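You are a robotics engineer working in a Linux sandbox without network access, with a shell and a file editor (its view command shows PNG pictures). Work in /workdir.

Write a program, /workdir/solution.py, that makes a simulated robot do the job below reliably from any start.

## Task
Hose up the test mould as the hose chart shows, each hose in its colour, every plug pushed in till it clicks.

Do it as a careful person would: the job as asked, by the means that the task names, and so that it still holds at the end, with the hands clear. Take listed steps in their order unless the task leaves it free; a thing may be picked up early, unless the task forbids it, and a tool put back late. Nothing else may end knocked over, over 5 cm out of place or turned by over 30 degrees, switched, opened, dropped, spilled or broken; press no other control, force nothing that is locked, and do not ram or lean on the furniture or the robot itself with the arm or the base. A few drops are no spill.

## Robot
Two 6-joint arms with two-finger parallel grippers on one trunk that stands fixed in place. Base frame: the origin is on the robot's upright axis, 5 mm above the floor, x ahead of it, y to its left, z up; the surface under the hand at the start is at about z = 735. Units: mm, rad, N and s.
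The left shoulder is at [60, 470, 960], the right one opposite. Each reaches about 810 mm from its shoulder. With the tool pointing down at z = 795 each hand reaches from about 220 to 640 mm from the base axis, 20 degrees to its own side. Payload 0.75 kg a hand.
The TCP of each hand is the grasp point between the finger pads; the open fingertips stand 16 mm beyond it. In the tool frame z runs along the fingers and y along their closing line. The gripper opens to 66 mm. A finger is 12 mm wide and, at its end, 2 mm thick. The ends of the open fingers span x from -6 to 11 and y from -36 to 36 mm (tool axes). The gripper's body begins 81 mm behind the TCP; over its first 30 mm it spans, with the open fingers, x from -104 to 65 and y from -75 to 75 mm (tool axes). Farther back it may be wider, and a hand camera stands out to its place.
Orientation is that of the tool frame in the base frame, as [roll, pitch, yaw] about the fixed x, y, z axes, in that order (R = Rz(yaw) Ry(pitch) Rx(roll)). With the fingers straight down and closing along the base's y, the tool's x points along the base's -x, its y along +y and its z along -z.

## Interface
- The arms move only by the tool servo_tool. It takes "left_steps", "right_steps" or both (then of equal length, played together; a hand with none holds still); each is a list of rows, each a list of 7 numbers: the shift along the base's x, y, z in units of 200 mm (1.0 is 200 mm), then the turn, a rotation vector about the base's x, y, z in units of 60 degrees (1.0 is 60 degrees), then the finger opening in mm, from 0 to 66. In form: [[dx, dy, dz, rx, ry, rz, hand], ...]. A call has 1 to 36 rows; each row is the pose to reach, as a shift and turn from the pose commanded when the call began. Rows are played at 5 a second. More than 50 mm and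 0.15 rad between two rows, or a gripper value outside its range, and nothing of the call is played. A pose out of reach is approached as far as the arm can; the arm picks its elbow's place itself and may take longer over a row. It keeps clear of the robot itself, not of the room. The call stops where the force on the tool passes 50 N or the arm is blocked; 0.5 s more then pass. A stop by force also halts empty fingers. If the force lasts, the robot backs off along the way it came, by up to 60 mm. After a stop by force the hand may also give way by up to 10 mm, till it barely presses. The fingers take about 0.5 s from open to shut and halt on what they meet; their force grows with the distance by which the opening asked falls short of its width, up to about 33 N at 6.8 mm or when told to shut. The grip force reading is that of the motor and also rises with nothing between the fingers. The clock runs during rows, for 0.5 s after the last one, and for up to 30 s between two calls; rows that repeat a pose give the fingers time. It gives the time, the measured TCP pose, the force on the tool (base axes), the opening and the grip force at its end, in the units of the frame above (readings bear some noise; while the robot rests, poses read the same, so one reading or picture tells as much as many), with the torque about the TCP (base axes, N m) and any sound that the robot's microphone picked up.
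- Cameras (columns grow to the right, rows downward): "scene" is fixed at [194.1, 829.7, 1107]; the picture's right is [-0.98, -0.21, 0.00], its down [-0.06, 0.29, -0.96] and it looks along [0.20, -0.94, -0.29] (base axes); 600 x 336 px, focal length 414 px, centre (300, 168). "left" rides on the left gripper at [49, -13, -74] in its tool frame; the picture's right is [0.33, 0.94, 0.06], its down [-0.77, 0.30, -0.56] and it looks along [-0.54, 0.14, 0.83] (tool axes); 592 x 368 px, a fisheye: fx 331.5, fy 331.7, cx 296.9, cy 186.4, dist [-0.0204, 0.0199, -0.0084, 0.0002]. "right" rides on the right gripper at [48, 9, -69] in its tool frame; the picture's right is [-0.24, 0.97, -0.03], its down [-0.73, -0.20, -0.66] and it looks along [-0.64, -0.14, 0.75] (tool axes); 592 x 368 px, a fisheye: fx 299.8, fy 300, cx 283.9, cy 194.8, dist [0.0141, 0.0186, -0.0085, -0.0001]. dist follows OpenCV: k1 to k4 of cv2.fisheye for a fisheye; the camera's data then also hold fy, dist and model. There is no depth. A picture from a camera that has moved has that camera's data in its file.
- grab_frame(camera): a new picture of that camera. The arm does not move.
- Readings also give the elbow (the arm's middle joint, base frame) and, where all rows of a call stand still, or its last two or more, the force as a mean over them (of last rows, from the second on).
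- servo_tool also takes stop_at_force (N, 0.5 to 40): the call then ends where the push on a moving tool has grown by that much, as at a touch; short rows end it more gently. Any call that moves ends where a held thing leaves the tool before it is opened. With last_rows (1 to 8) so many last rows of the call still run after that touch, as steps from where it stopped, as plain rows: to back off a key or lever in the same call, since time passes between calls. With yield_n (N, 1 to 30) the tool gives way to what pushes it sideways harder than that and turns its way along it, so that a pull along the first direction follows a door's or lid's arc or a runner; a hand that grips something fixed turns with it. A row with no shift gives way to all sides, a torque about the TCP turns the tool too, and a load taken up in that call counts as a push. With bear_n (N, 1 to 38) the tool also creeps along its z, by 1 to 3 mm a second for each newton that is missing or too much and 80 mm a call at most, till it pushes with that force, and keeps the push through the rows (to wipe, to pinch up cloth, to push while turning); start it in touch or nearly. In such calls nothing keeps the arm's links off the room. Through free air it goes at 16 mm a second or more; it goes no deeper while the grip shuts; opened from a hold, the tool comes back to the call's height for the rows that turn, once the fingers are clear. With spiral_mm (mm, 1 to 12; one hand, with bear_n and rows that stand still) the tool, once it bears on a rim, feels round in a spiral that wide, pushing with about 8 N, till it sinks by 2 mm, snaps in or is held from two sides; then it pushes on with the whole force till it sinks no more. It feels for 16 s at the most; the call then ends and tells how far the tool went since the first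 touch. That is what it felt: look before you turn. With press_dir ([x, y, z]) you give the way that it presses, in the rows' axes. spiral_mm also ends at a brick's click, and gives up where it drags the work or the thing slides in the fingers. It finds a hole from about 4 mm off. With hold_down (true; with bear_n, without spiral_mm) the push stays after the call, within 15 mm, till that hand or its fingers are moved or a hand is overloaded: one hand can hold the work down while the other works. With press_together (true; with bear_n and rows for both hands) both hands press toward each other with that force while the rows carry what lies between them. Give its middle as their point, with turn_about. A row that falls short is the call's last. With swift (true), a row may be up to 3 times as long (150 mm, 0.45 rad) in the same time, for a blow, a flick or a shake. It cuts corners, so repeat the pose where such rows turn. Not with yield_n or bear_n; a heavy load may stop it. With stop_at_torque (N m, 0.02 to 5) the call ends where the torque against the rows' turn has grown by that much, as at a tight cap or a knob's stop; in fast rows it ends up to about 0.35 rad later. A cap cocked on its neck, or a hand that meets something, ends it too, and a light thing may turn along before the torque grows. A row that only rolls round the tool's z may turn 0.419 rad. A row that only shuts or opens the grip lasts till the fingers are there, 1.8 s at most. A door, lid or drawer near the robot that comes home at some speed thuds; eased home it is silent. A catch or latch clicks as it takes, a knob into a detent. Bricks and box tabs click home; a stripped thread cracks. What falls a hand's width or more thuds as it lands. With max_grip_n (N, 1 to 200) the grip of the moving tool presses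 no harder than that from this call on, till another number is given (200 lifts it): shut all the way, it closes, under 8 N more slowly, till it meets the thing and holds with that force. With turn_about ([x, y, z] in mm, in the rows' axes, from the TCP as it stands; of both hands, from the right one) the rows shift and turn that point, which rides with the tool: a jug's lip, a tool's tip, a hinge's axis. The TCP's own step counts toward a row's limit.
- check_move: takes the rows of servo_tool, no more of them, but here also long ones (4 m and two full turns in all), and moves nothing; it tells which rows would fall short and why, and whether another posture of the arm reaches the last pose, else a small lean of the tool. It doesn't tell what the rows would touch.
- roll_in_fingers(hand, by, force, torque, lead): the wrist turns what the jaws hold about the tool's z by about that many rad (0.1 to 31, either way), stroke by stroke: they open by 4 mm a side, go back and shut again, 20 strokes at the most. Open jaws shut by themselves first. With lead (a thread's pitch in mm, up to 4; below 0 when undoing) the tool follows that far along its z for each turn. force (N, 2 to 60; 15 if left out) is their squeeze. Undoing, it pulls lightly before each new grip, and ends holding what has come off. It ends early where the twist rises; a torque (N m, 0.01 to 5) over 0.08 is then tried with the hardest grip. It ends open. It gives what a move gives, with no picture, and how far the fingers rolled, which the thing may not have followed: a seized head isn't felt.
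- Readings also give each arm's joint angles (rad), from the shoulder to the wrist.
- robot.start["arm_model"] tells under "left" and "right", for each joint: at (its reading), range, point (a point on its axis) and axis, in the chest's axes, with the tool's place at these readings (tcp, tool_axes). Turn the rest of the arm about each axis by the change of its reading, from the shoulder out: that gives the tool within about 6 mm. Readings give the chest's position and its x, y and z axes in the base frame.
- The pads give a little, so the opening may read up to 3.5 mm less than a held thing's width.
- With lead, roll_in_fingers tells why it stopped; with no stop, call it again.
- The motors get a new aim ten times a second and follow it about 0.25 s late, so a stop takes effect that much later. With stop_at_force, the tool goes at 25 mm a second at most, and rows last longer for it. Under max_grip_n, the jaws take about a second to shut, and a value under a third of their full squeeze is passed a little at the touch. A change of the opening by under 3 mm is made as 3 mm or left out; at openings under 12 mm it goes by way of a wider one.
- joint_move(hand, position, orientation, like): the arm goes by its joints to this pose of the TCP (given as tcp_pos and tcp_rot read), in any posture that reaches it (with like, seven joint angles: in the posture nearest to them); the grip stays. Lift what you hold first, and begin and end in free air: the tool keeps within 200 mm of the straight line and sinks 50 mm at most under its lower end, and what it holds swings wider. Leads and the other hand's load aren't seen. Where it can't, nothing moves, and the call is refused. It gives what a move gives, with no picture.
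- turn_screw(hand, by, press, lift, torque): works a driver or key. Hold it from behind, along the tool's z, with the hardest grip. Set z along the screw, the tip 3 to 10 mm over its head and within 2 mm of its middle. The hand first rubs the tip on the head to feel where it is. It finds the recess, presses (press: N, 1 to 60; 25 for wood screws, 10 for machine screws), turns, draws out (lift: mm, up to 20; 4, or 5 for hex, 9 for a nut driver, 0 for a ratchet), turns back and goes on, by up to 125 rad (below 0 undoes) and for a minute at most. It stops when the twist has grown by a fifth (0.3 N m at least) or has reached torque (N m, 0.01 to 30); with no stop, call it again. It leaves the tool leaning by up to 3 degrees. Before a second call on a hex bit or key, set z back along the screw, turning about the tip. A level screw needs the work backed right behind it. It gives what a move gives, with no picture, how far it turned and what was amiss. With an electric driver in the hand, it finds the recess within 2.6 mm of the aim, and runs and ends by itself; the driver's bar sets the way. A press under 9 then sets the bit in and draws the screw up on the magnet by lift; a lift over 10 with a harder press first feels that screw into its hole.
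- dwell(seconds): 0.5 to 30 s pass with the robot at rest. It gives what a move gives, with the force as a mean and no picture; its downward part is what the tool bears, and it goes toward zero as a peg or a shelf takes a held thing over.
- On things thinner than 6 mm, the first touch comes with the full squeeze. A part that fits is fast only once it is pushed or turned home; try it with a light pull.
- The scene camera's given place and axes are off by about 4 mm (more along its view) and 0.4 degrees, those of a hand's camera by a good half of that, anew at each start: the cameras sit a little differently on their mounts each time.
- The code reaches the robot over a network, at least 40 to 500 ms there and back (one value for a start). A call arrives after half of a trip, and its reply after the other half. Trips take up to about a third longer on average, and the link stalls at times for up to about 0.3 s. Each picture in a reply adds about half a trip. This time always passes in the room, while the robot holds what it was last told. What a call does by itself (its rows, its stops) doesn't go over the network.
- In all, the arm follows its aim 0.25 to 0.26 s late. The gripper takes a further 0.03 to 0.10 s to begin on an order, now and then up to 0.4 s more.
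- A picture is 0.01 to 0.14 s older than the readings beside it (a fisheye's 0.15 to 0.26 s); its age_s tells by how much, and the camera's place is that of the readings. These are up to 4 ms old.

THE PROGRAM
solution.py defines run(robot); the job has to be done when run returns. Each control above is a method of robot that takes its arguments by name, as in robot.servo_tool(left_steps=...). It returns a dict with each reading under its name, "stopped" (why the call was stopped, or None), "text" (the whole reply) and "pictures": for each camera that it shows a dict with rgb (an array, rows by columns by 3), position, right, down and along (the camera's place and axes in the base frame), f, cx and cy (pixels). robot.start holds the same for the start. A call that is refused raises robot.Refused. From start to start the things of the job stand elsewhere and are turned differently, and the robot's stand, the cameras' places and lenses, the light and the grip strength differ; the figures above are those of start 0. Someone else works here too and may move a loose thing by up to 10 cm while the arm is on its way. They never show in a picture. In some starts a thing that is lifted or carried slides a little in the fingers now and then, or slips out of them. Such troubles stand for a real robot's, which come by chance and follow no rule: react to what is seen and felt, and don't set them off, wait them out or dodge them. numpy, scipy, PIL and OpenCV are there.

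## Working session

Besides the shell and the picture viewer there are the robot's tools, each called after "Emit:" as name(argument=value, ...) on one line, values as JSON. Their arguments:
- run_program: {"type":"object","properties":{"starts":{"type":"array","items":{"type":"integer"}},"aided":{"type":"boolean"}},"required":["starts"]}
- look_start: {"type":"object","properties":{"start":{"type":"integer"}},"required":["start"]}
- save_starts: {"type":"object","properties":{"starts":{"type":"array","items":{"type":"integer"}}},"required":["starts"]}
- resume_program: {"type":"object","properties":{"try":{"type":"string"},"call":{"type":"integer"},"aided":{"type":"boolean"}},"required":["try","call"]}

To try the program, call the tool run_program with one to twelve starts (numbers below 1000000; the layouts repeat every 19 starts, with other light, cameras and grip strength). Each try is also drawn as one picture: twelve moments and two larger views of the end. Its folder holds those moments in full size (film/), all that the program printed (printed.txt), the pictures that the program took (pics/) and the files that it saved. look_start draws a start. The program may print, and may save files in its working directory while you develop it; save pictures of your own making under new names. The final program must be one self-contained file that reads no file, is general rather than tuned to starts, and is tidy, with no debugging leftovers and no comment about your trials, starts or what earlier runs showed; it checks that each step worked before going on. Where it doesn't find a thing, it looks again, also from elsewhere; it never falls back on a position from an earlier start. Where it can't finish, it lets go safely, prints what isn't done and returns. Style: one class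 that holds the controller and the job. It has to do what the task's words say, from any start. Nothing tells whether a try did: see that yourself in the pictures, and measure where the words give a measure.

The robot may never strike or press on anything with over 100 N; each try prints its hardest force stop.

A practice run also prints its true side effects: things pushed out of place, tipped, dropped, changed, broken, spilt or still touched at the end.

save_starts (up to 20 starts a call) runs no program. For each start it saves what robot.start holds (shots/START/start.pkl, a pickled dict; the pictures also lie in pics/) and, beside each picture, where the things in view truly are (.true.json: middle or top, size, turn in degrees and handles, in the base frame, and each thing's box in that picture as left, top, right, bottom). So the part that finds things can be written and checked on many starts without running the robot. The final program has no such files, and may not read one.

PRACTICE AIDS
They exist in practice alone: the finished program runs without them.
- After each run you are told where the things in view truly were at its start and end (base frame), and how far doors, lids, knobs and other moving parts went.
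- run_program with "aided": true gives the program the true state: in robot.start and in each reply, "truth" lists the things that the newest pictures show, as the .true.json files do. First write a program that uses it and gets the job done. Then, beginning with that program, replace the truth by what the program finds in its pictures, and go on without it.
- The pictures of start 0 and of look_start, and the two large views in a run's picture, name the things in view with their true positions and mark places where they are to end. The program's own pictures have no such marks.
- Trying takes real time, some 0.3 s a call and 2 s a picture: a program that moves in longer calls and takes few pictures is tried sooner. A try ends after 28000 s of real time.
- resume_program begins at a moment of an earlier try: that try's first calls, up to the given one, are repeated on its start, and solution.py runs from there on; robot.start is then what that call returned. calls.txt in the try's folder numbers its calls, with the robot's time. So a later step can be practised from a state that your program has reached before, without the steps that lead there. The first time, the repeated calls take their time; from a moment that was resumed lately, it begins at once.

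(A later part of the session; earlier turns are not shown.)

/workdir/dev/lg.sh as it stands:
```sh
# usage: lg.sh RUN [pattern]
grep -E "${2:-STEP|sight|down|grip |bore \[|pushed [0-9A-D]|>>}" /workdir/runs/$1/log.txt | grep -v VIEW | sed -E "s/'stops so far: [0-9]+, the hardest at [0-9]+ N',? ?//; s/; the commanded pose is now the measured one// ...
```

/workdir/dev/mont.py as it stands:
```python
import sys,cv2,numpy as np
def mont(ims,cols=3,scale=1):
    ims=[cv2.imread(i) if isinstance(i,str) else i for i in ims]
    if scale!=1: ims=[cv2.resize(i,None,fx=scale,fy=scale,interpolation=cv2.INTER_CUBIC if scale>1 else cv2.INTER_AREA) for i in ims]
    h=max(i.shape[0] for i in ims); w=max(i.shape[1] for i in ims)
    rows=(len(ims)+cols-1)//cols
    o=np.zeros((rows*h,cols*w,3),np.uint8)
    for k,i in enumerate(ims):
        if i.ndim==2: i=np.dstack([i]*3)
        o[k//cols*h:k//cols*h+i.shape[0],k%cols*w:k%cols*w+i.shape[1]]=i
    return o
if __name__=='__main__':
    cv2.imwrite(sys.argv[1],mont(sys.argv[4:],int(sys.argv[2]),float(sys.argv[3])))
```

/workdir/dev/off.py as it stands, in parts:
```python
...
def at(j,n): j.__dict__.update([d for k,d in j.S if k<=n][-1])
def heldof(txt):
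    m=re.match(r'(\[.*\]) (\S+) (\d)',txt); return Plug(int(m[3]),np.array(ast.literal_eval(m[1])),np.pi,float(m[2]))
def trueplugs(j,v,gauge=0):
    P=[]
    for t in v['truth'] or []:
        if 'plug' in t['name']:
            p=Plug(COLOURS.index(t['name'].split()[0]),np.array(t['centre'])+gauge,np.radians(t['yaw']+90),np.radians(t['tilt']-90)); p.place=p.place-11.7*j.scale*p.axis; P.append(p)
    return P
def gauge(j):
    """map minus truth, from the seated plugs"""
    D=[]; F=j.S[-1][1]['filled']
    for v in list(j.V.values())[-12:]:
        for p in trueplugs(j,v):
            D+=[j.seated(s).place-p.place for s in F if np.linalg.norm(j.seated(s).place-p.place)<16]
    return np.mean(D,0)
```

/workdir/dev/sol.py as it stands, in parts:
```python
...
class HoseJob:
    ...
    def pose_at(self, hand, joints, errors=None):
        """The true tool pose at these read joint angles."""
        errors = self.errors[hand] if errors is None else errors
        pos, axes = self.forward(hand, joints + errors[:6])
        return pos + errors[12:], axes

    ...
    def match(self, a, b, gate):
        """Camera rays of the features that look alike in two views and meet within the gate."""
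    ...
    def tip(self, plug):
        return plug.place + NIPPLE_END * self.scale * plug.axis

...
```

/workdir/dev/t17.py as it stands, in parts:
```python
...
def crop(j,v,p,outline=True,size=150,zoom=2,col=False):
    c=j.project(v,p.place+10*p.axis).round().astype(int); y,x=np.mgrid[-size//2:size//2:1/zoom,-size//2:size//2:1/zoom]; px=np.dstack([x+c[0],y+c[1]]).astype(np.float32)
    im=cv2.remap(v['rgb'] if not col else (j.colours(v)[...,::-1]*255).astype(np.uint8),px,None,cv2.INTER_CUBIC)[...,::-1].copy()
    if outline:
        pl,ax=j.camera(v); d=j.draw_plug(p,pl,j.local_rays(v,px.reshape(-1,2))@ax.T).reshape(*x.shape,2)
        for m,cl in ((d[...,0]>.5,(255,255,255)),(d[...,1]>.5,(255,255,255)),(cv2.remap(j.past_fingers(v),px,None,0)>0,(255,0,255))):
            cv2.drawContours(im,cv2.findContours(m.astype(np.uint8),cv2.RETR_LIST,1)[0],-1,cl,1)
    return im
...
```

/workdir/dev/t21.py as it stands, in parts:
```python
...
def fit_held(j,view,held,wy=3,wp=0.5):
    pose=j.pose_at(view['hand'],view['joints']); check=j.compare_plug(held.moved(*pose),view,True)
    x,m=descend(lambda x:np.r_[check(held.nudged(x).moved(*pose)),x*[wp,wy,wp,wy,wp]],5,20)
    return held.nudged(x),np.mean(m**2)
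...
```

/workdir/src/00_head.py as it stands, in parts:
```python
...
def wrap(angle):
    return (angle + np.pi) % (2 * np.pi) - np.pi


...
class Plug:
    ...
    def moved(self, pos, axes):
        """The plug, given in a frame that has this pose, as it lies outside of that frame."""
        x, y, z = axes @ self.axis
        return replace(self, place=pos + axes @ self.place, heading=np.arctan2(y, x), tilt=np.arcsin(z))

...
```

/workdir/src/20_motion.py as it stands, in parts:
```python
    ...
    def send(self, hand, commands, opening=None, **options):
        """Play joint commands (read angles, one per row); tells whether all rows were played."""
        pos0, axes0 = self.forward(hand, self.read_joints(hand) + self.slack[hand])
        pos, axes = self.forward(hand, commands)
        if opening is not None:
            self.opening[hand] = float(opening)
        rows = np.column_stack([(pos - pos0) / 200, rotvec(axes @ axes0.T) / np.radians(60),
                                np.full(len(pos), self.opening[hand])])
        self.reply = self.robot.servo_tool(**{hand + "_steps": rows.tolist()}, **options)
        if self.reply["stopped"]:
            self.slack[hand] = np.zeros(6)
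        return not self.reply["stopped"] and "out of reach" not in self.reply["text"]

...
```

```bash
cd /workdir; sed -n 20,30p w/mon.txt; for s in 14 0; do echo == $s; bash dev/lg.sh 014_start$s 'STEP|SHIFT|sight|down|grip [0-9]|inspect|pushed|put down|>>' 130 | grep -v snap; done; cat runs/014_start9/log.txt | cut -c1-200
```

```text
== 14
[68 139] STEP 5 left 20 [397. 7. 760.] -6
[70 154] sight [-0.8 -0.4 1.7] [-0. 1.] 11.7 0.74
[74] >> ["stopped in row 9 : the force on the tool changed by as much as was asked; the commanded pose now lies on the row's line,
[74 161] down [-0.7 -0.8 1.2] [-2.2 3.2 2.4] 31.0 True
[75 162] grip 17.4 0.998 [ 2.9 0.6 10.5] 19.9
[79 166] inspect 17.4 [-2.2 0.8 2.9 0.1 -1.2] [ 3. 0.7 -0.1] 0.023 False
[93 189] pushed True 23 [13.4 -0.6 -0.3]
[109 213] STEP 2 left 15 [391. 121. 754.] 15
[111 226] sight [-0.8 0.6 7.2] [ 2. -2.] 11.6 0.81
[114 232] down [ 1.2 -1.9 0.2] [-2.7 1.3 7.2] 31.0 True
[115 234] grip 17.4 0.998 [3.8 0.6 9. ] 15.4
[119 238] inspect 17.1 [-3.6 0.9 3.5 0. -1. ] [ 4.4 0.9 -0.6] 0.029 True
[134 264] pushed True 27 [16. 0.8 -1.8]
[150 287] STEP 3 left 15 [383. 225. 753.] 21
[152 298] sight [0.2 0.3 4. ] [ 1. -0.] 7.0 0.9
[155 303] down [ 0.3 -2.2 -0.3] [-3.6 1.4 9.7] 31.0 True
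[156 305] grip 17.4 0.998 [2.8 0.6 8.5] 15.2
[160 310] inspect 17.4 [-2.6 1.5 4.6 -0.1 -2.6] [3.4 1.7 0.6] 0.057 True
[177] >> ['stops so far: 1', 'stopped in row 3 : the arm was blocked']
[178] >> ['stops so far: 2', 'stopped in row 6 : the arm was blocked']
[179 340] pushed True 39 [17.6 1.8 -2.4]
[180] >> ['stops so far: 3']
[182] >> ['stops so far: 3']
[183] >> ['stops so far: 3']
[184] >> ['stops so far: 3']
[186] >> ['stops so far: 3']
[188] >> ['stops so far: 3']
[190] >> ['stops so far: 3']
[192] >> ['stops so far: 3']
[194] >> ['stops so far: 3']
[195 364] STEP B left 15 [368. 257. 754.] 32
[196] >> ['stops so far: 3']
[197 374] sight [-0. 0.2 3.2] [-0. 0.] 7.1 0.91
[198] >> ['stops so far: 3']
[199] >> ['stops so far: 3', "stopped in row 10 : the force on the tool changed by as much as was asked; the commanded pose now li
[199 378] down [ 0.2 -0.9 -0.6] [-0.4 0.6 3.3] 31.0 True
[200] >> ['stops so far: 3']
[200 380] grip 17.4 0.998 [2.7 1.1 8.5] 15.2
[202] >> ['stops so far: 3']
[203] >> ['stops so far: 3']
[204 385] inspect 17.4 [-0.7 0.8 1.8 -0.5 0.3] [ 1.1 1.6 -2. ] 0.02 False
[205] >> ['stops so far: 3']
[207] >> ['stops so far: 3']
[208] >> ['stops so far: 3']
[209] >> ['stops so far: 3']
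[210] >> ['stops so far: 3']
[211] >> ['stops so far: 3']
[212] >> ['stops so far: 3']
[213] >> ['stops so far: 3']
[214] >> ['stops so far: 3']
[215] >> ['stops so far: 3']
[216] >> ['stops so far: 3']
[217] >> ['stops so far: 3']
[218 408] pushed True 23 [13.9 0.4 -0.9]
[219] >> ['stops so far: 3']
[221] >> ['stops so far: 3']
[222] >> ['stops so far: 3']
[223] >> ['stops so far: 3']
[225] >> ['stops so far: 3']
[227] >> ['stops so far: 3']
[229] >> ['stops so far: 3']
[231] >> ['stops so far: 3']
[233] >> ['stops so far: 3']
[234 432] STEP C right 20 [ 406. -168. 758.] 24
[235] >> ['stops so far: 3']
[236 443] sight [ 1.5 -0.6 -1.5] [0. 7.] 6.6 0.93
[237] >> ['stops so far: 3']
[238] >> ['stops so far: 3']
[239] >> ['stops so far: 3', "stopped in row 9 : the force on the tool changed by as much as was asked; the commanded pose now lie
[239 449] down [-1.6 -1. -0.1] [-1.3 -1.9 2.2] 31.0 True
[240] >> ['stops so far: 3']
[240 450] grip 17.4 0.998 [1.6 0.4 9.9] 19.7
[242] >> ['stops so far: 3']
[243] >> ['stops so far: 3']
[244 455] inspect 17.4 [ 0.6 -0. -0.2 0.3 1.1] [-0.6 -0.4 -1.8] 0.033 False
[245] >> ['stops so far: 3']
[247] >> ['stops so far: 3']
[248] >> ['stops so far: 3']
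[249] >> ['stops so far: 3']
[250] >> ['stops so far: 3']
[251] >> ['stops so far: 3']
[252] >> ['stops so far: 3']
[253] >> ['stops so far: 3']
[254] >> ['stops so far: 3']
[255] >> ['stops so far: 3']
[256] >> ['stops so far: 3']
[257] >> ['stops so far: 3']
[258] >> ['stops so far: 3']
[259] >> ['stops so far: 3']
[260] >> ['stops so far: 3']
[261] >> ['stops so far: 4', 'stopped in row 5 : the arm was blocked']
[262] >> ['stops so far: 5', 'stopped in row 6 : the arm was blocked']
[263 486] pushed True 39 [14.2 0. 0. ]
[264] >> ['stops so far: 6']
[266] >> ['stops so far: 6']
[267] >> ['stops so far: 6']
[268] >> ['stops so far: 6']
[270] >> ['stops so far: 6']
[272] >> ['stops so far: 6']
[274] >> ['stops so far: 6']
[276] >> ['stops so far: 6']
[278] >> ['stops so far: 6']
[279 510] STEP 4 right 30 [407. -53. 760.] 2
[280] >> ['stops so far: 6']
[281 522] sight [ 2.7 -0.7 -3.2] [-0. 12.] 6.7 0.91
[282] >> ['stops so far: 6']
[283] >> ['stops so far: 6']
[284] >> ['stops so far: 6']
[285] >> ['stops so far: 6', "stopped in row 8 : the force on the tool changed by as much as was asked; the commanded pose now lie
[285 529] down [-3.9 1.4 2.4] [-0.5 -0.7 1.8] 31.0 False
[286] >> ['stops so far: 6']
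[286 530] grip 17.4 0.998 [ 2.1 -2.3 13.4] 30.2
[288] >> ['stops so far: 6']
[289] >> ['stops so far: 6']
[290 535] inspect 17.4 [-4. -0.2 3.3 1. 5. ] [ 4. -1.4 -9.3] 0.028 True
[291] >> ['stops so far: 6']
[293] >> ['stops so far: 6']
[294] >> ['stops so far: 6']
[295] >> ['stops so far: 6']
[296] >> ['stops so far: 6']
[297] >> ['stops so far: 6']
[298] >> ['stops so far: 6']
[299] >> ['stops so far: 6']
[300] >> ['stops so far: 6']
[301] >> ['stops so far: 6']
[302] >> ['stops so far: 6']
[303] >> ['stops so far: 6']
[304] >> ['stops so far: 7', 'stopped in row 6 : the arm was blocked']
[305] >> ['stops so far: 8', 'stopped in row 6 : the arm was blocked']
[306] >> ['stops so far: 9', 'stopped in row 6 : the arm was blocked']
[306 561] pushed False 31 [ 6.5 6.5 -0.9]
[307] >> ['stops so far: 9']
[309] >> ['stops so far: 9']
[310] >> ['stops so far: 9']
[311 568] inspect 17.4 [-1.3 0.4 1.6 0.5 0.8] [ 2. -0.1 -1.6] 0.022 False
[312] >> ['stops so far: 9']
[314] >> ['stops so far: 9']
[315] >> ['stops so far: 9']
[316] >> ['stops so far: 9']
[317] >> ['stops so far: 9']
[318] >> ['stops so far: 9']
[319] >> ['stops so far: 9']
[320] >> ['stops so far: 9']
[321] >> ['stops so far: 9']
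[322] >> ['stops so far: 9']
[323] >> ['stops so far: 9']
[324] >> ['stops so far: 9']
[325] >> ['stops so far: 10', 'stopped in row 6 : the arm was blocked']
[326] >> ['stops so far: 11', 'stopped in row 6 : the arm was blocked']
[327] >> ['stops so far: 12', 'stopped in row 6 : the arm was blocked']
[328] >> ['stops so far: 13', 'stopped in row 5 : the arm was blocked']
[329] >> ['stops so far: 14', 'stopped in row 5 : the arm was blocked']
[330 598] pushed True 39 [19.9 -1.2 -2.8]
[331] >> ['stops so far: 15']
[333] >> ['stops so far: 15']
[334] >> ['stops so far: 15']
[335] >> ['stops so far: 15']
[337] >> ['stops so far: 15']
[339] >> ['stops so far: 15']
[341] >> ['stops so far: 15']
[343] >> ['stops so far: 15']
[345] >> ['stops so far: 15']
[346 623] STEP 6 right 15 [ 370. -249. 758.] -10
[347] >> ['stops so far: 15']
[348 634] sight [ 0.1 -1. 0.5] [ 0. -1.] 8.3 0.92
[349] >> ['stops so far: 15']
[350] >> ['stops so far: 15']
[351] >> ['stops so far: 15']
[351 639] down [ 2.5 1.9 -0.8] [-5.3 -2.2 10.2] 31.0 True
[352] >> ['stops so far: 15']
[352 641] grip 17.4 0.998 [5.5 1.1 7.6] 15.4
[354] >> ['stops so far: 15']
[355] >> ['stops so far: 15']
[356 646] inspect 17.4 [-1.1 -0.1 0.6 -0. -0.1] [ 1.2 -0. -0.2] 0.024 False
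[357] >> ['stops so far: 15']
[359] >> ['stops so far: 15']
[360] >> ['stops so far: 15']
[361] >> ['stops so far: 15']
[362] >> ['stops so far: 15']
[363] >> ['stops so far: 15']
[364] >> ['stops so far: 15']
[365] >> ['stops so far: 15']
[366] >> ['stops so far: 15']
[367] >> ['stops so far: 15']
[368] >> ['stops so far: 15']
[369] >> ['stops so far: 15']
[370 669] pushed True 23 [13.8 -0.1 -0.8]
[371] >> ['stops so far: 15']
[373] >> ['stops so far: 15']
[374] >> ['stops so far: 15']
[375] >> ['stops so far: 15']
[377] >> ['stops so far: 15']
[379] >> ['stops so far: 15']
[381] >> ['stops so far: 15']
[383] >> ['stops so far: 15']
[385] >> ['stops so far: 15']
[386 693] STEP D right 15 [ 341. -221. 758.] -41
[387] >> ['stops so far: 15']
[388 704] sight [ 0.1 -0.8 0.3] [-0. -1.] 8.7 0.91
[389] >> ['stops so far: 15']
[390] >> ['stops so far: 15']
[391] >> ['stops so far: 15']
[391 710] down [ 1.6 1. -0.3] [-2.7 -0.9 12.5] 31.0 True
[392] >> ['stops so far: 15']
[392 711] grip 17.4 0.998 [3.6 2.5 8.2] 15.2
[394] >> ['stops so far: 15']
[395] >> ['stops so far: 15']
[396 716] inspect 17.1 [-0.1 0.1 -1.4 0.7 0.6] [-0.2 -1. 0.3] 0.026 False
[397] >> ['stops so far: 15']
[399] >> ['stops so far: 15']
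[400] >> ['stops so far: 15']
[401] >> ['stops so far: 15']
[402] >> ['stops so far: 15']
[403] >> ['stops so far: 15']
[404] >> ['stops so far: 15']
[405] >> ['stops so far: 15']
[406] >> ['stops so far: 15']
[407] >> ['stops so far: 15']
[408] >> ['stops so far: 15']
[409] >> ['stops so far: 15']
[410 740] pushed True 23 [13. 0.1 -0.9]
[411] >> ['stops so far: 15']
[413] >> ['stops so far: 15']
[414] >> ['stops so far: 15']
[415] >> ['stops so far: 15']
[417] >> ['stops so far: 15']
[419] >> ['stops so far: 15']
[421] >> ['stops so far: 15']
[423] >> ['stops so far: 15']
[425] >> ['stops so far: 15']
[426 763] STEP 1 left 5 [379. 411. 754.] -25
[427] >> ['stops so far: 15']
[428 771] sight [-0.6 0.9 3.2] [-0. -2.] 7.6 0.95
[429] >> ['stops so far: 15']
[430] >> ['stops so far: 15']
[430 775] down [ 1.1 -0.3 -1.7] [-2.7 -0.3 10.7] 31.0 True
[431] >> ['stops so far: 15']
[431 777] grip 17.4 0.998 [ 4. -1.6 7. ] 5.2
[433] >> ['stops so far: 15']
[434] >> ['stops so far: 15']
[435 782] inspect 17.4 [-1.8 1. 2.1 0.2 -0.7] [ 1.9 0.6 -0.7] 0.013 False
[436] >> ['stops so far: 15']
[438] >> ['stops so far: 15']
[439] >> ['stops so far: 15']
[440] >> ['stops so far: 15']
[441] >> ['stops so far: 15']
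[442] >> ['stops so far: 15']
[443] >> ['stops so far: 15']
[444] >> ['stops so far: 15']
[445] >> ['stops so far: 15']
[446] >> ['stops so far: 15']
[447] >> ['stops so far: 15']
[448] >> ['stops so far: 15']
[449 805] pushed True 23 [14.4 0.3 -1.4]
[450] >> ['stops so far: 15']
[452] >> ['stops so far: 15']
[453] >> ['stops so far: 15']
[454] >> ['stops so far: 15']
[456] >> ['stops so far: 15']
[458] >> ['stops so far: 15']
[460] >> ['stops so far: 15']
[462] >> ['stops so far: 15']
[464] >> ['stops so far: 15']
[465 830] STEP A left 15 [323. 365. 754.] 53
[466] >> ['stops so far: 15']
[467 838] sight [ 0.2 -0.1 1.9] [-1. -0.] 5.8 0.92
[468] >> ['stops so far: 15']
[469] >> ['stops so far: 15', "stopped in row 9 : the force on the tool changed by as much as was asked; the commanded pose now li
[469 842] down [-0.3 -2. -1.2] [-1.2 0.3 5.4] 31.0 True
[470] >> ['stops so far: 15']
[470 844] grip 17.4 0.998 [1.1 1.4 8.4] 15.0
[472] >> ['stops so far: 15']
[473] >> ['stops so far: 15']
[474 849] inspect 17.4 [-1.2 1.3 3.2 -0.4 -0.6] [ 2. 1.9 -1.8] 0.014 False
[475] >> ['stops so far: 15']
[477] >> ['stops so far: 15']
[478] >> ['stops so far: 15']
[479] >> ['stops so far: 15']
[480] >> ['stops so far: 15']
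[481] >> ['stops so far: 15']
[482] >> ['stops so far: 15']
[483] >> ['stops so far: 15']
[484] >> ['stops so far: 15']
[485] >> ['stops so far: 15']
[486] >> ['stops so far: 15']
[487] >> ['stops so far: 15']
[488] >> ['stops so far: 15']
[489 874] pushed True 27 [15. 0.2 -0.9]
[490] >> ['stops so far: 15']
[492] >> ['stops so far: 15']
[493] >> ['stops so far: 15']
[494] >> ['stops so far: 15']
[496] >> ['stops so far: 15']
[498] >> ['stops so far: 15']
[500] >> ['stops so far: 15']
[502] >> ['stops so far: 15']
[504] >> ['stops so far: 15']
== 0
[68 142] STEP 5 right 15 [ 431. -118. 747.] 2
[70 157] sight [-0.6 1.7 -2.3] [-0. -3.] 9.9 0.74
[76 168] down [-0.5 -0.7 -0.1] [-9. -7.3 9.4] 31.0 True
[77 169] grip 17.7 0.997 [7.8 2.7 7.6] 15.6
[81 173] inspect 17.4 [-2. 0.9 -1.4 0.4 -1. ] [1.5 0.3 3.6] 0.034 False
[93 194] pushed True 19 [ 8. -0.5 0. ]
[109 218] STEP 6 right 10 [ 444. -322. 745.] 17
[111 231] sight [-1.3 2. 0.9] [ 0. -2.] 11.4 0.95
[114] >> ["stopped in row 9 : the force on the tool changed by as much as was asked; the commanded pose now lies on the row's line
[114 237] down [-1.1 0.2 0.6] [-2.1 0.2 2.1] 31.0 True
[115 239] grip 17.4 0.997 [2.3 1.1 9.9] 10.0
[119 244] inspect 17.4 [-0.2 0.2 -0.4 -0.1 -0.2] [0.1 0.4 0.8] 0.023 False
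[132 266] pushed True 23 [13.1 -0.8 -0.6]
[148 290] STEP D right 15 [ 443. -312. 745.] -22
[150 303] sight [ 0.4 1.4 -0.8] [-0. -1.] 9.8 0.97
[152] >> ["stopped in row 9 : the force on the tool changed by as much as was asked; the commanded pose now lies on the row's line
[152 308] down [-1.1 0.8 1.4] [-3.2 -1.4 2.7] 31.0 True
[153 309] grip 17.4 0.997 [ 2.6 2.7 10.1] 15.1
[157 314] inspect 17.4 [-0.2 0.3 0.7 -0.1 -0.4] [0.4 0.4 0.1] 0.015 False
[171 338] pushed True 23 [14.1 -0.5 -1. ]
[187 362] STEP 4 right 10 [ 288. -144. 742.] 45
[189 375] sight [-1. 0.4 1.9] [ 0. -0.] 9.3 0.94
[191] >> ["stopped in row 9 : the force on the tool changed by as much as was asked; the commanded pose now lies on the row's line
[191 380] down [-0.1 -1.1 0.2] [0. 0.4 3.7] 31.0 True
[192 381] grip 17.4 0.997 [3.2 1.4 9.2] 10.1
[196 386] inspect 17.4 [-0.2 0.2 -0.3 -0. -0.4] [0.1 0.2 0.9] 0.041 False
[209 409] pushed True 23 [12.7 -0.5 -0.3]
[225 433] STEP C right 15 [ 438. -196. 744.] -27
[227 446] sight [-0. 1.3 0.7] [ 0. -1.] 10.6 0.97
[229 451] down [0.4 0.2 0.3] [-8.9 -6.2 11.9] 31.0 True
[230 452] grip 17.1 0.997 [4.5 3.2 9. ] 15.3
[234 457] inspect 17.1 [-0.6 0.5 -1. 0. -0.7] [0.3 0.4 2.3] 0.023 False
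[248 481] pushed True 23 [13.6 -0.4 -1.7]
[264 505] STEP B left 15 [442. 212. 743.] 23
[266 516] sight [ 3.2 -0.5 -1. ] [-0. -1.] 7.3 0.88
[270 524] down [-0. -2.1 -1.2] [-6.8 2. 10. ] 31.0 True
[271 525] grip 17.7 0.997 [2.7 1.4 8.1] 15.1
[275 530] inspect 17.7 [-1.5 0.3 2.6 0.2 0.3] [ 2.1 0.1 -2.7] 0.025 False
[289 554] pushed True 23 [14.8 1.8 -1.1]
[305 578] STEP 3 left 20 [415. 76. 739.] -40
[307 590] sight [ 0.1 -0.3 4.7] [-1. 1.] 9.7 0.87
[309 594] down [-1.1 -0.4 -0.4] [-6.4 6.5 9.6] 31.0 True
[310 596] grip 17.4 0.997 [ 3.1 -2.8 8.7] 20.1
[314 601] inspect 17.4 [-2.8 0.9 3.2 0.8 -2.4] [ 3.5 -0.5 2. ] 0.058 True
[329] >> ['stops so far: 1', 'stopped in row 5 : the arm was blocked']
[330] >> ['stops so far: 2', 'stopped in row 6 : the arm was blocked']
[331 630] pushed True 35 [14.8 -0.2 -0.9]
[332] >> ['stops so far: 3']
[334] >> ['stops so far: 3']
[335] >> ['stops so far: 3']
[336] >> ['stops so far: 3']
[338] >> ['stops so far: 3']
[340] >> ['stops so far: 3']
[342] >> ['stops so far: 3']
[344] >> ['stops so far: 3']
[346] >> ['stops so far: 3']
[347 654] STEP 2 left 35 [457. 32. 739.] 18
[348] >> ['stops so far: 3']
[349 666] sight [4.5 1.9 1.5] [ 1. -2.] 6.3 0.78
[350] >> ['stops so far: 3']
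[351] >> ['stops so far: 3']
[352] >> ['stops so far: 3']
[353] >> ['stops so far: 3']
[354] >> ['stops so far: 3']
[355] >> ['stops so far: 3', "stopped in row 4 : the force on the tool changed by as much as was asked; the commanded pose now lie
[355 676] down [-15.6 -14.9 28.8] [-3.5 0.5 8. ] 31.0 True
[356] >> ['stops so far: 3']
[356 677] grip 0.0 0.997 [ 4.3 13.2 43.1] 35.1
[357] >> ['stops so far: 3']
[358] >> ['stops so far: 3']
[359] >> ['stops so far: 3']
[361] >> ['stops so far: 3']
[363] >> ['stops so far: 3']
[365] >> ['stops so far: 3']
[367] >> ['stops so far: 3']
[369] >> ['stops so far: 3']
[370 700] STEP 1 left 10 [365. 232. 739.] 6
[371] >> ['stops so far: 3']
[372 711] sight [ 2.6 -1.4 2.2] [ 0. -1.] 7.0 0.85
[373] >> ['stops so far: 3']
[374] >> ['stops so far: 3']
[375] >> ['stops so far: 3']
[376] >> ['stops so far: 3', "stopped in row 10 : the force on the tool changed by as much as was asked; the commanded pose now li
[376 718] down [-0.4 -0.4 -1.7] [ 0.2 -1.3 2.7] 31.0 True
[377] >> ['stops so far: 3']
[377 720] grip 17.4 0.997 [3. 0.3 7.4] 10.3
[379] >> ['stops so far: 3']
[380] >> ['stops so far: 3']
[381 725] inspect 17.4 [-1.5 0.2 2.2 0.2 -0.8] [ 1.8 -0.1 -0.5] 0.014 False
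[382] >> ['stops so far: 3']
[384] >> ['stops so far: 3']
[385] >> ['stops so far: 3']
[386] >> ['stops so far: 3']
[387] >> ['stops so far: 3']
[388] >> ['stops so far: 3']
[389] >> ['stops so far: 3']
[390] >> ['stops so far: 3']
[391] >> ['stops so far: 3']
[392] >> ['stops so far: 3']
[393] >> ['stops so far: 3']
[394] >> ['stops so far: 3']
[395 749] pushed True 23 [13.1 2. -1.1]
[396] >> ['stops so far: 3']
[398] >> ['stops so far: 3']
[399] >> ['stops so far: 3']
[400] >> ['stops so far: 3']
[402] >> ['stops so far: 3']
[404] >> ['stops so far: 3']
[406] >> ['stops so far: 3']
[408] >> ['stops so far: 3']
[410] >> ['stops so far: 3']
[411 773] STEP A left 15 [396. 278. 740.] 42
[412] >> ['stops so far: 3']
[413 784] sight [ 3.3 -0.2 0.9] [ 0. -0.] 6.3 0.78
[414] >> ['stops so far: 3']
[415] >> ['stops so far: 3']
[416] >> ['stops so far: 3', "stopped in row 10 : the force on the tool changed by as much as was asked; the commanded pose now li
[416 790] down [-0.5 -0.2 -1.2] [-3.2 0.6 0.8] 31.0 True
[417] >> ['stops so far: 3']
[417 791] grip 17.4 0.997 [2.1 0.4 8. ] 15.1
[419] >> ['stops so far: 3']
[420] >> ['stops so far: 3']
[421 797] inspect 17.1 [-1. 0.4 2.7 -0.2 -0.3] [ 1.7 0.7 -1.8] 0.013 False
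[422] >> ['stops so far: 3']
[424] >> ['stops so far: 3']
[425] >> ['stops so far: 3']
[426] >> ['stops so far: 3']
[427] >> ['stops so far: 3']
[428] >> ['stops so far: 3']
[429] >> ['stops so far: 3']
[430] >> ['stops so far: 3']
[431] >> ['stops so far: 3']
[432] >> ['stops so far: 3']
[433] >> ['stops so far: 3']
[434] >> ['stops so far: 3']
[435 820] pushed True 23 [15.2 1.5 -1.6]
[436] >> ['stops so far: 3']
[438] >> ['stops so far: 3']
[439] >> ['stops so far: 3']
[440] >> ['stops so far: 3']
[442] >> ['stops so far: 3']
[444] >> ['stops so far: 3']
[446] >> ['stops so far: 3']
[448] >> ['stops so far: 3']
[450] >> ['stops so far: 3']
[451 845] STEP 2 left 40 [463. 23. 737.] 15
[452] >> ['stops so far: 3']
[453 854] sight [ 7.7 3.6 -6.1] [-5. 18.] -3.1 0.53
[454] >> ['stops so far: 3']
[455] >> ['stops so far: 3']
[456] >> ['stops so far: 3']
[457] >> ['stops so far: 3', "stopped in row 5 : the force on the tool changed by as much as was asked; the commanded pose now lie
[457 861] down [-9. -2.1 12.9] [ 0.9 -2.2 -0.2] 31.0 False
[458] >> ['stops so far: 3']
[458 862] grip 17.7 0.997 [ 9.7 1.2 24.4] 40.2
[460] >> ['stopped in row 6 : the force on the tool passed its limit at 50 N ']
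[462 867] inspect 17.7 [-2.9 1.2 6.8 -0.5 1.2] [ 6.5 1.8 -5.4] 0.043 True
[477] >> ['stopped in row 6 : the arm was blocked']
[478] >> ['stopped in row 6 : the arm was blocked']
[479] >> ['stopped in row 6 : the arm was blocked']
[479 896] pushed False 35 [12.6 -2.5 -6.4]
[484 902] inspect 17.4 [-1.4 1.3 2.9 -0.9 4. ] [ 2.4 2.1 -7.9] 0.022 True
[492 916] pushed False 12 [16.4 6. 4.5]
[497 922] inspect 17.4 [-4.9 -0.1 10.7 -1.5 0.5] [11.5 1.2 -3. ] 0.053 True
[507 938] pushed False 9 [18.1 7.6 2.5]
[512 945] inspect 17.4 [-5.4 0.9 8.3 -0.3 0.1] [ 9.9 1.1 -0.2] 0.105 True
[512 945] put down [424. 59. 753.]
[528 973] SHIFT 2 left [440. 60. 738.] [384. 30. 738.]
[533 996] down [-1.6 -0.9 -1.3] [-1.8 1.9 4.1] 21.6 True
[534 997] hose grip 5.7
[535 1000] put down [300. 101. 755.]
[35 74] seat left [ 4.   -0.94 -1.38] 0.0011913116023458403
[56 120] seat right [ 2.59  0.94 -1.23] 0.0012165976021866615
[56 120] cal [221  96  31 294 208  42 294 292 307 282 340 159 271  27 117 182 435 330 315 299 249 170 138 101 213 275]
[56 120] row [513.19 -18.31 790.97 -47.6   -1.94  49.5  104.    55.02] [0.14 0.52 0.54 0.6  0.6  0.61 0.6  0.57 0.54 0.48]
```

```bash
cd /workdir && cat > dev/lg.py <<'EOF'
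"""lg.py RUN [-v]: one line per step; steps that click at the first push are shown short unless -v"""
import sys,re,glob
full='-v' in sys.argv
for run in [r for a in sys.argv[1:] if a[0]!='-' for r in sorted(glob.glob(f'/workdir/runs/{a}'+('' if '_' in a else '_*')))]:
    S=[[]]
    for l in open(run+'/log.txt'):
        m=re.match(r'\[(\d+)[ \d]*\] +(\S+) ?(.*)',l)
        if not m: continue
        n,k,t=m.groups(); t=re.sub(r'\[ +','[',re.sub(r'\.(?=[ \]])','',re.sub(' +',' ',t))).replace(' ]',']')
        if k in('STEP','SHIFT','AGAIN','END','UNPLUG'): S.append([f'{n} {k if k!="STEP" else ""} {t}'.replace('left','L').replace('right','R')])
        elif k=='>>':
            for a,b in (('passed its limit','!50N'),('out of reach','!REACH'),('blocked','!blk'),('thud','!THUD'),('leaves','!LEFT'),('left the','!LEFT'),('slip','!SLIP')):
                if a in t: S[-1].append(b+n)
        elif k in('sight','down','grip','pushed','put','hose','lost','side'): S[-1].append(k+' '+t)
        elif k=='inspect': S[-1].append('in '+t.split(']',1)[1].strip()+' t'+t.split(']')[0].split()[-1])
    print('==',run.split('/')[-1]); short=[]
    for s in S:
        t=' | '.join(s)
        if not full and t.count('pushed')==1 and 'pushed True' in t and not re.search('!(?!blk)|lost',t): short.append(':'.join(s[0].split()[:2])+'/'+re.search(r'pushed True (\d+)',t)[1]); continue
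        if short: print('  ok',*short); short=[]
        if t: print(t)
    if short: print('  ok',*short)
EOF
python3 dev/lg.py 014_start5 014_start8 014_start13
```

```text
== 014_start5
  ok 68:B/23
107  3 L 25 [454 32 742] -20 | sight [-1.9 0.9 3.8] [-0 -0] 9.2 0.88 | down [-1.6 -0.5 0] [-1.3 1.7 2.3] 30.2 True | grip 16.5 0.951 [1.5 1.1 10.3] 24.6 | in [1.6 -0.8 -0.1] 0.035 False t-0.5 | pushed False 15 [0.9 -1.8 -1.5] | in [1.4 -0.8 0.8] 0.03 False t-0.9 | pushed False 15 [-0.3 -3.4 -2] | in [1.1 -0.6 0.6] 0.027 False t-0.8 | pushed True 23 [11.7 -1.4 1.3]
179  4 R 15 [395 -188 741] 9 | sight [-1.8 0.3 3.8] [0 1] 8.3 0.94 | down [-0.4 0.8 0.6] [-0.4 1.2 5.6] 30.2 True | grip 16.5 0.951 [2.7 -0.6 9.8] 14.9 | in [0.6 0.3 4] 0.054 True t-3.8 | pushed False 15 [0.6 2 -1.7] | in [0.2 0.1 -2] 0.054 False t1 | !blk225 | !blk226 | !blk227 | !blk228 | pushed False 39 [5.1 0.6 -0.3] | in [0.1 -0 -0.1] 0.051 False t-0 | pushed False 15 [0.6 1.7 -0.7] | in [0 -0 -0.1] 0.052 False t0 | pushed False 15 [0.5 0.2 -0.5] | in [0.1 -0 -0.2] 0.051 False t0.1 | pushed False 15 [0.7 0.9 -0.4] | put down [444 -148 754]
  ok 295:6/19 332:D/15
369  2 R 25 [379 -33 745] 26 | sight [-1.1 0.5 0] [-0 -3] 9.2 0.76 | down [-0.9 0.2 0.1] [-2.1 -1.8 5.2] 30.2 True | grip 16.5 0.951 [3.1 0.8 9.5] 25.1 | in [0.2 0.8 -0] 0.024 False t-0.3 | pushed False 15 [0 0 0] | in [0.2 0.3 0.2] 0.023 False t-0.3 | pushed True 23 [11.6 -0.3 -1.4]
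424  C R 15 [420 -262 746] -14 | sight [-0.3 0.8 -2] [0 0] 7.8 0.98 | down [-1.4 0.5 1.3] [-0.8 -0.7 3.2] 30.2 True | grip 16.5 0.951 [1.9 0.2 10.7] 15.1 | in [0 0.5 5.3] 0.058 True t-5 | pushed False 15 [0.7 0.4 0.1] | in [0.1 0 0.5] 0.059 False t-0.5 | pushed False 15 [1 0.3 -1.1] | in [0.1 -0 0.2] 0.057 False t-0.3 | pushed False 15 [0.7 0.1 -0.7] | in [0.1 -0 0.2] 0.058 False t-0.3 | pushed False 15 [0.6 0.2 -0.6] | in [0 -0 0.1] 0.058 False t-0.2 | pushed False 15 [0.7 0.4 -1.1] | put down [435 -310 754]
528  C R 10 [436 -308 746] -6 | sight [-1.4 1 0.2] [0 1] 10.2 0.94 | down [0.1 1.3 1.1] [-2.4 -0.9 5.1] 30.2 True | grip 16.5 0.951 [3.3 -1.1 10.1] 10.1 | in [1 0.9 5.3] 0.063 True t-4.1 | pushed False 15 [-0.3 0.6 -0.7] | in [0.1 -0.1 0] 0.061 False t-0.3 | pushed False 15 [0.1 -0.4 -0.4] | in [0.1 -0.2 -0.1] 0.059 False t-0.1 | pushed False 15 [-0.4 0.4 -1.1] | in [0 -0.1 0] 0.06 False t-0.1 | pushed False 15 [-0.3 -0 -0.7] | in [0 -0.1 0] 0.059 False t-0.1 | pushed False 15 [-0.2 -0.7 0.9] | put down [440 -270 754]
  ok 629:A/27 670:5/19
706 SHIFT 1 L [508 176 746] [469 156 745] | down [0.9 -3.8 14.9] [-1.9 1.1 5.2] 17.6 True | hose grip 0.0
== 014_start8
68  2 L 45 [514 18 743] -68 | sight [0.6 1 0.1] [-7 5] 7.6 0.78 | down [2.9 -1.6 7.9] [-3.7 1.8 3.8] 29.0 True | grip 15.0 0.883 [11 -3.5 14.1] 45.8 | in [11.7 3.7 -5.7] 0.081 True t1.9 | pushed False 6 [10.2 5.9 1.2] | in [9.2 2.3 -3.5] 0.085 True t1 | pushed False 9 [21.1 17.7 4] | in [3.6 0.8 -1.2] 0.09 False t0.3 | pushed False 9 [19.1 16 2.1] | in [4.6 1.1 -1.6] 0.089 True t0.3 | pushed False 6 [9.7 6.3 0.4] | in [5.3 0.9 -2.9] 0.071 True t0.3 | pushed False 6 [10.7 7.7 0.9] | put down [431 82 754]
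  ok 165:C/23 205:A/19 242:1/19 280:B/23 321:D/31
361  3 L 20 [436 127 748] -54 | sight [-3.4 4.6 5.2] [1 -6] 17.6 0.63 | down [2.5 -2.1 4.6] [-5.2 4.5 6.7] 23.5 False | !50N367 | grip 10.9 0.883 [10 2.4 13.5] 21.1
381  4 R 20 [467 -84 742] 12 | sight [-0.5 0.7 2.8] [-0 -1] 9.0 0.86 | down [-3.4 1.3 2.1] [-0.6 -0.8 3] 29.0 True | grip 15.0 0.883 [1.1 -1.4 12.3] 19.9 | in [-0.7 0.2 -0.7] 0.043 False t0.6 | pushed False 15 [-0.7 4.1 -2.6] | in [-0.7 0.1 -0.7] 0.033 False t0.6 | pushed True 23 [11.4 -0.7 -2.3]
  ok 436:6/23
474  5 R 20 [423 -20 741] -9 | sight [-2.7 1.4 8.1] [1 -2] 13.8 0.72 | down [2.4 1 2.9] [-1.7 -2 4.5] 29.0 False | grip 14.3 0.883 [6.2 -2.2 11.9] 20.5 | in [-0.2 0.2 -4.1] 0.039 True t-0.1 | !LEFT490 | pushed False 6 [16.8 -6.2 2.7]
514  5 R 25 [477 -53 745] 8 | sight [-2.1 0.1 2.4] [-1 -5] 11.8 0.7 | down [-1.1 3.9 6] [-0.4 0.1 2.1] 29.0 True | grip 15.3 0.883 [4.8 -3.9 14.8] 25.5 | in [-1.1 -0.1 -2.9] 0.029 False t-0 | pushed False 15 [-1.9 4.4 -1.8] | in [-0.3 -0.8 -2] 0.032 False t-0.2 | pushed True 23 [10.1 -1.3 -0.4]
570  2 L 25 [490 61 741] 9 | sight [-1.6 -0.4 4.5] [-1 1] 10.2 0.78 | down [-2.1 -1 1.6] [-2.7 2.6 3.1] 29.0 True | grip 15.0 0.883 [1.8 0.4 11.7] 25.0 | !LEFT580
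595 SHIFT 2 L [496 57 742] [452 52 740] | down [-1.9 0.3 0.6] [-8.6 8.1 8.4] 21.6 True | hose grip 5.8 | put down [371 93 756]
616  3 L 20 [454 122 747] -48 | sight [-4.9 4.9 7.2] [0 -7] 18.6 0.62 | down [2.5 -1.6 4.4] [-4.9 4.6 5.6] 23.5 False | grip 0.0 0.883 [9.6 0.8 13.1] 21.2
636 SHIFT 3 L [456 121 745] [349 239 751] | down [1.4 -2.3 -1] [-3.6 4.9 13.1] 21.6 True | hose grip 5.1 | put down [317 71 750]
  ok 659:2/31
== 014_start13
  ok 68:3/39 112:B/27
154  2 R 25 [474 -89 757] -23 | sight [-2.7 2.8 4.5] [-1 -4] 14.8 0.74 | down [-1 0.8 0.1] [-5.7 -7.2 2.3] 29.6 False | grip 15.9 0.919 [2.4 -0.8 9.7] 25.4 | in [2.2 -0.4 -1.1] 0.027 False t-1.3 | pushed False 15 [-2.2 2.1 -1.8] | in [0.5 -0.2 -0.4] 0.027 False t-0.8 | !blk190 | !blk191 | !blk192 | !blk193 | pushed True 35 [9.6 -0.1 1.4]
209  5 R 15 [417 -164 752] -43 | sight [-2.7 5.7 10.1] [-1 -7] 15.0 0.7 | down [-1 1 -0.1] [-3.5 -3.2 1.4] 24.1 False | grip 15.9 0.919 [1.4 -3.9 8.9] 14.8 | in [2.5 -0.4 0.3] 0.033 False t-1.6 | pushed False 15 [-3 1.5 -2.1] | in [2.6 -0.4 -0.1] 0.032 False t-1.4 | !blk251 | !blk252 | !blk253 | pushed True 35 [16.4 0.6 0.9]
  ok 269:1/31 310:A/23
351  4 R 5 [380 -371 753] 8 | sight [-0.2 2.5 4.6] [0 -1] 10.9 0.89 | down [0.5 0.6 -0] [-2.1 -0.9 1.8] 29.6 True | grip 15.9 0.919 [4.8 -0.9 8.8] 5.5 | in [0.6 -0.1 7.5] 0.092 True t-4.4 | pushed False 12 [10.6 -4.1 -4.5] | in [-0.2 -0.6 0.5] 0.102 False t-0.6 | put down [443 -73 764]
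  ok 395:C/27
434  4 R 20 [424 -66 760] 37 | sight [0.2 1.5 1.5] [1 -11] 14.4 0.75 | down [-1.2 0.1 -0.3] [-4.5 -5.2 2.1] 29.6 False | grip 15.6 0.919 [3.3 -1.1 8.9] 20.3 | in [-1.3 0.7 1.8] 0.046 False t0.6 | pushed False 15 [-1.5 -0.1 -0.8] | in [-0.7 0.7 2] 0.049 False t-0.3 | pushed False 15 [-1.6 0.6 -1.3] | in [0.1 0.7 1.9] 0.047 False t-0.9 | pushed False 15 [-1.7 1.7 -0.5] | in [-0.1 0.2 2.1] 0.043 False t-1.1 | pushed False 15 [-1.5 0.1 -1.7] | in [1.3 -0.3 1.7] 0.082 False t-1.5 | pushed False 15 [-0.6 0.1 -1.3] | put down [459 -76 765]
536 SHIFT 4 R [456 -74 760] [427 -87 769] | down [-0 -0.4 0.9] [-0.1 0.2 5.1] 21.6 True | hose grip 3.9 | put down [395 -47 760]
  ok 559:4/23
```

View /workdir/runs/014_start0/film.png

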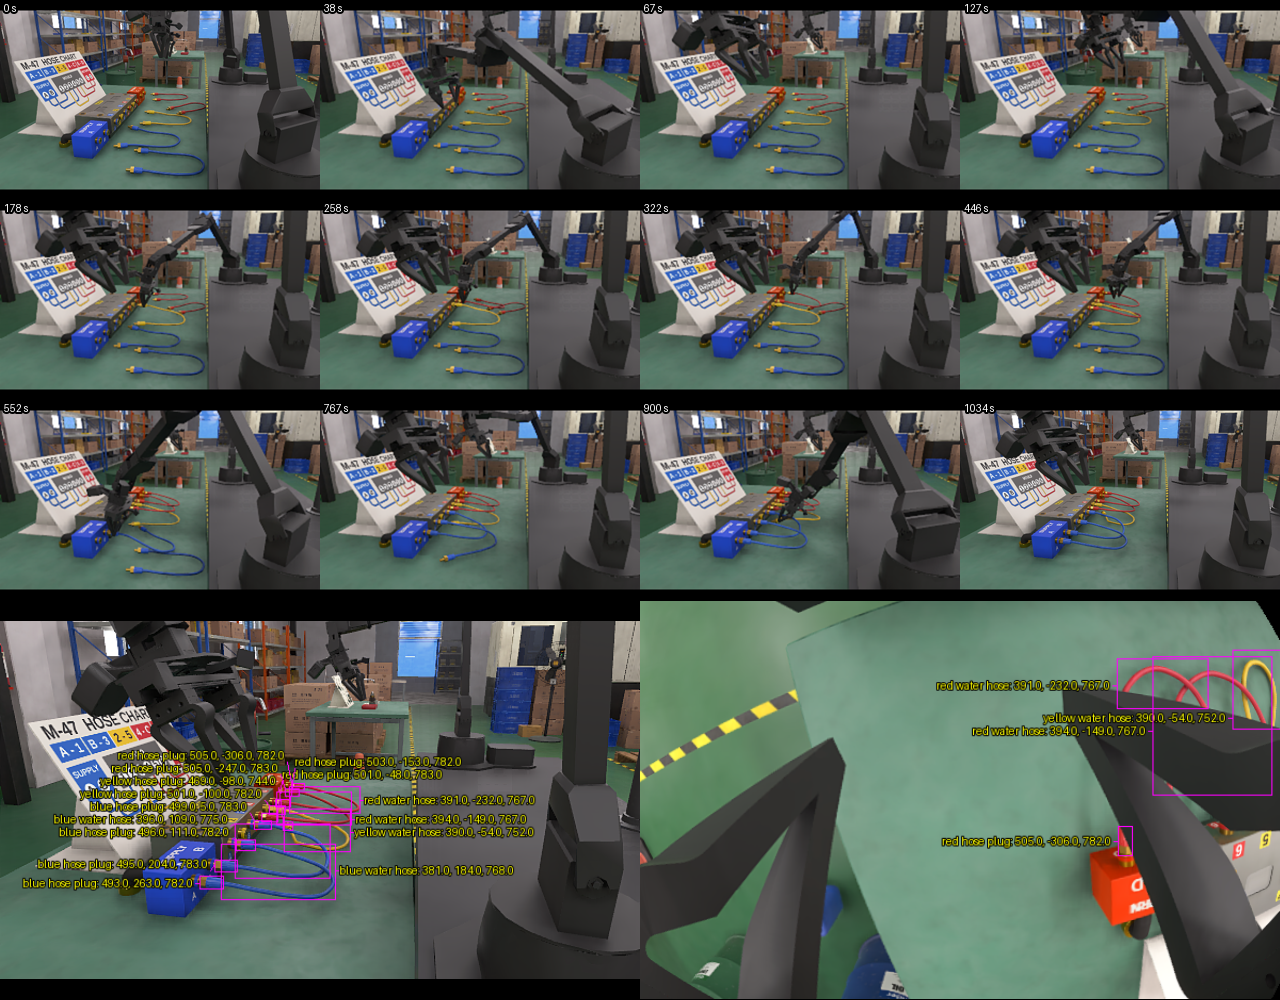

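```bash
cd /workdir && cat > dev/t24.py <<'EOF'
from off import *
from t17 import crop
from t21 import fit_held
I=[]
for run,ns in (('014_start5',(179,424,528,369)),('014_start8',(68,474,514,381)),('014_start13',(154,351,434,68)),('014_start14',(150,279)),('014_start0',(305,451))):
    j=full(run); g=gauge(j)
    for n in ns:
        tag,s,v,txt=next(t for t in j.tags if t[0]=='way' and t[2]['n']>n)
        at(j,v['n']); h=heldof(txt); pos,ax=j.pose_at(v['hand'],v['joints']); p=min(trueplugs(j,v,g),key=lambda p:np.linalg.norm(p.place-pos)); q=p.moved(-pos@ax,ax.T)
        f,m=fit_held(j,v,h); B=np.array([h.axis,[0,1,0],np.cross(h.axis,[0,1,0])])
        e=lambda a:np.r_[B@(j.tip(a)-j.tip(q)),np.degrees([wrap(a.heading-q.heading),a.tilt-q.tilt])].round(1)
        print(run[9:],v['n'],s,v['hand'][0],'prior',e(h),'fit',e(f),round(m,3))
        I+=[crop(j,v,f.moved(pos,ax),size=180,zoom=1.3,outline=False),crop(j,v,f.moved(pos,ax),size=180,zoom=1.3,col=True)]
cv2.imwrite('w/a.png',mont(I,8))
EOF
python3 dev/t24.py
```

```text
5 192 4 r prior [-1.5 -0.3  0.3  0.9  0. ] fit [ -0.8  -0.    4.1  -0.  -10.8] 0.054
5 434 C r prior [-2.1  0.3  1.6  0.  -0.6] fit [ -2.1   0.8   7.   -1.1 -15.2] 0.058
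5 537 C r prior [-3.2 -0.4 -0.1  1.   1.1] fit [ -2.3   0.5   5.3  -0.4 -10.6] 0.063
5 379 2 r prior [-2.  -0.9  0.7  0.8 -0.8] fit [-1.8 -0.1  0.6  0.1 -1.7] 0.024
8 79 2 l prior [ 2.2 -1.7  8.1  4.1  0. ] fit [13.9  1.9  2.5 -3.   5.3] 0.081
8 487 5 r prior [-4.8 -4.9  8.2  7.4  2.5] fit [-5.  -4.7  3.9  7.9  2.3] 0.039
8 527 5 r prior [-1.4 -1.8  5.5  2.  -2. ] fit [-2.9 -1.6  2.8  1.9 -2.6] 0.028
8 391 4 r prior [-0.4 -1.2  1.   1.5 -0.3] fit [-1.1 -1.   0.2  1.7  1.3] 0.043
13 164 2 r prior [-2.8  1.3  4.2  0.8  3.3] fit [-0.8  0.9  3.2  2.2 -0.1] 0.027
13 364 4 r prior [-2.6  1.3  1.7  0.1  0.2] fit [ -2.2   1.3   9.4  -0.3 -12.7] 0.092
13 447 4 r prior [-1.4  2.2  3.9 -1.4 -6.5] fit [-2.8  2.9  5.8 -2.6 -5.2] 0.048
13 79 3 l prior [-1.4 -0.9  2.5 -0.3 -0.1] fit [-0.2 -1.1  2.9  0.8 -4.3] 0.036
14 160 3 l prior [ 1.3 -1.4  0.3  1.2 -0.2] fit [ 4.8  0.3  0.9  1.  -7.6] 0.057
14 290 4 r prior [  2.7   1.1   7.4  -2.5 -11. ] fit [ 7.1 -0.2 -2.2  0.2  3.6] 0.027
0 314 3 l prior [-0.5 -0.1  0.2 -0.9 -0.8] fit [ 2.9 -0.6  2.3  1.5 -7.8] 0.058
0 462 2 l prior [  7.7  -2.7  11.7   3.9 -17.7] fit [ 13.9  -0.8   6.6   2.4 -14.3] 0.043
```

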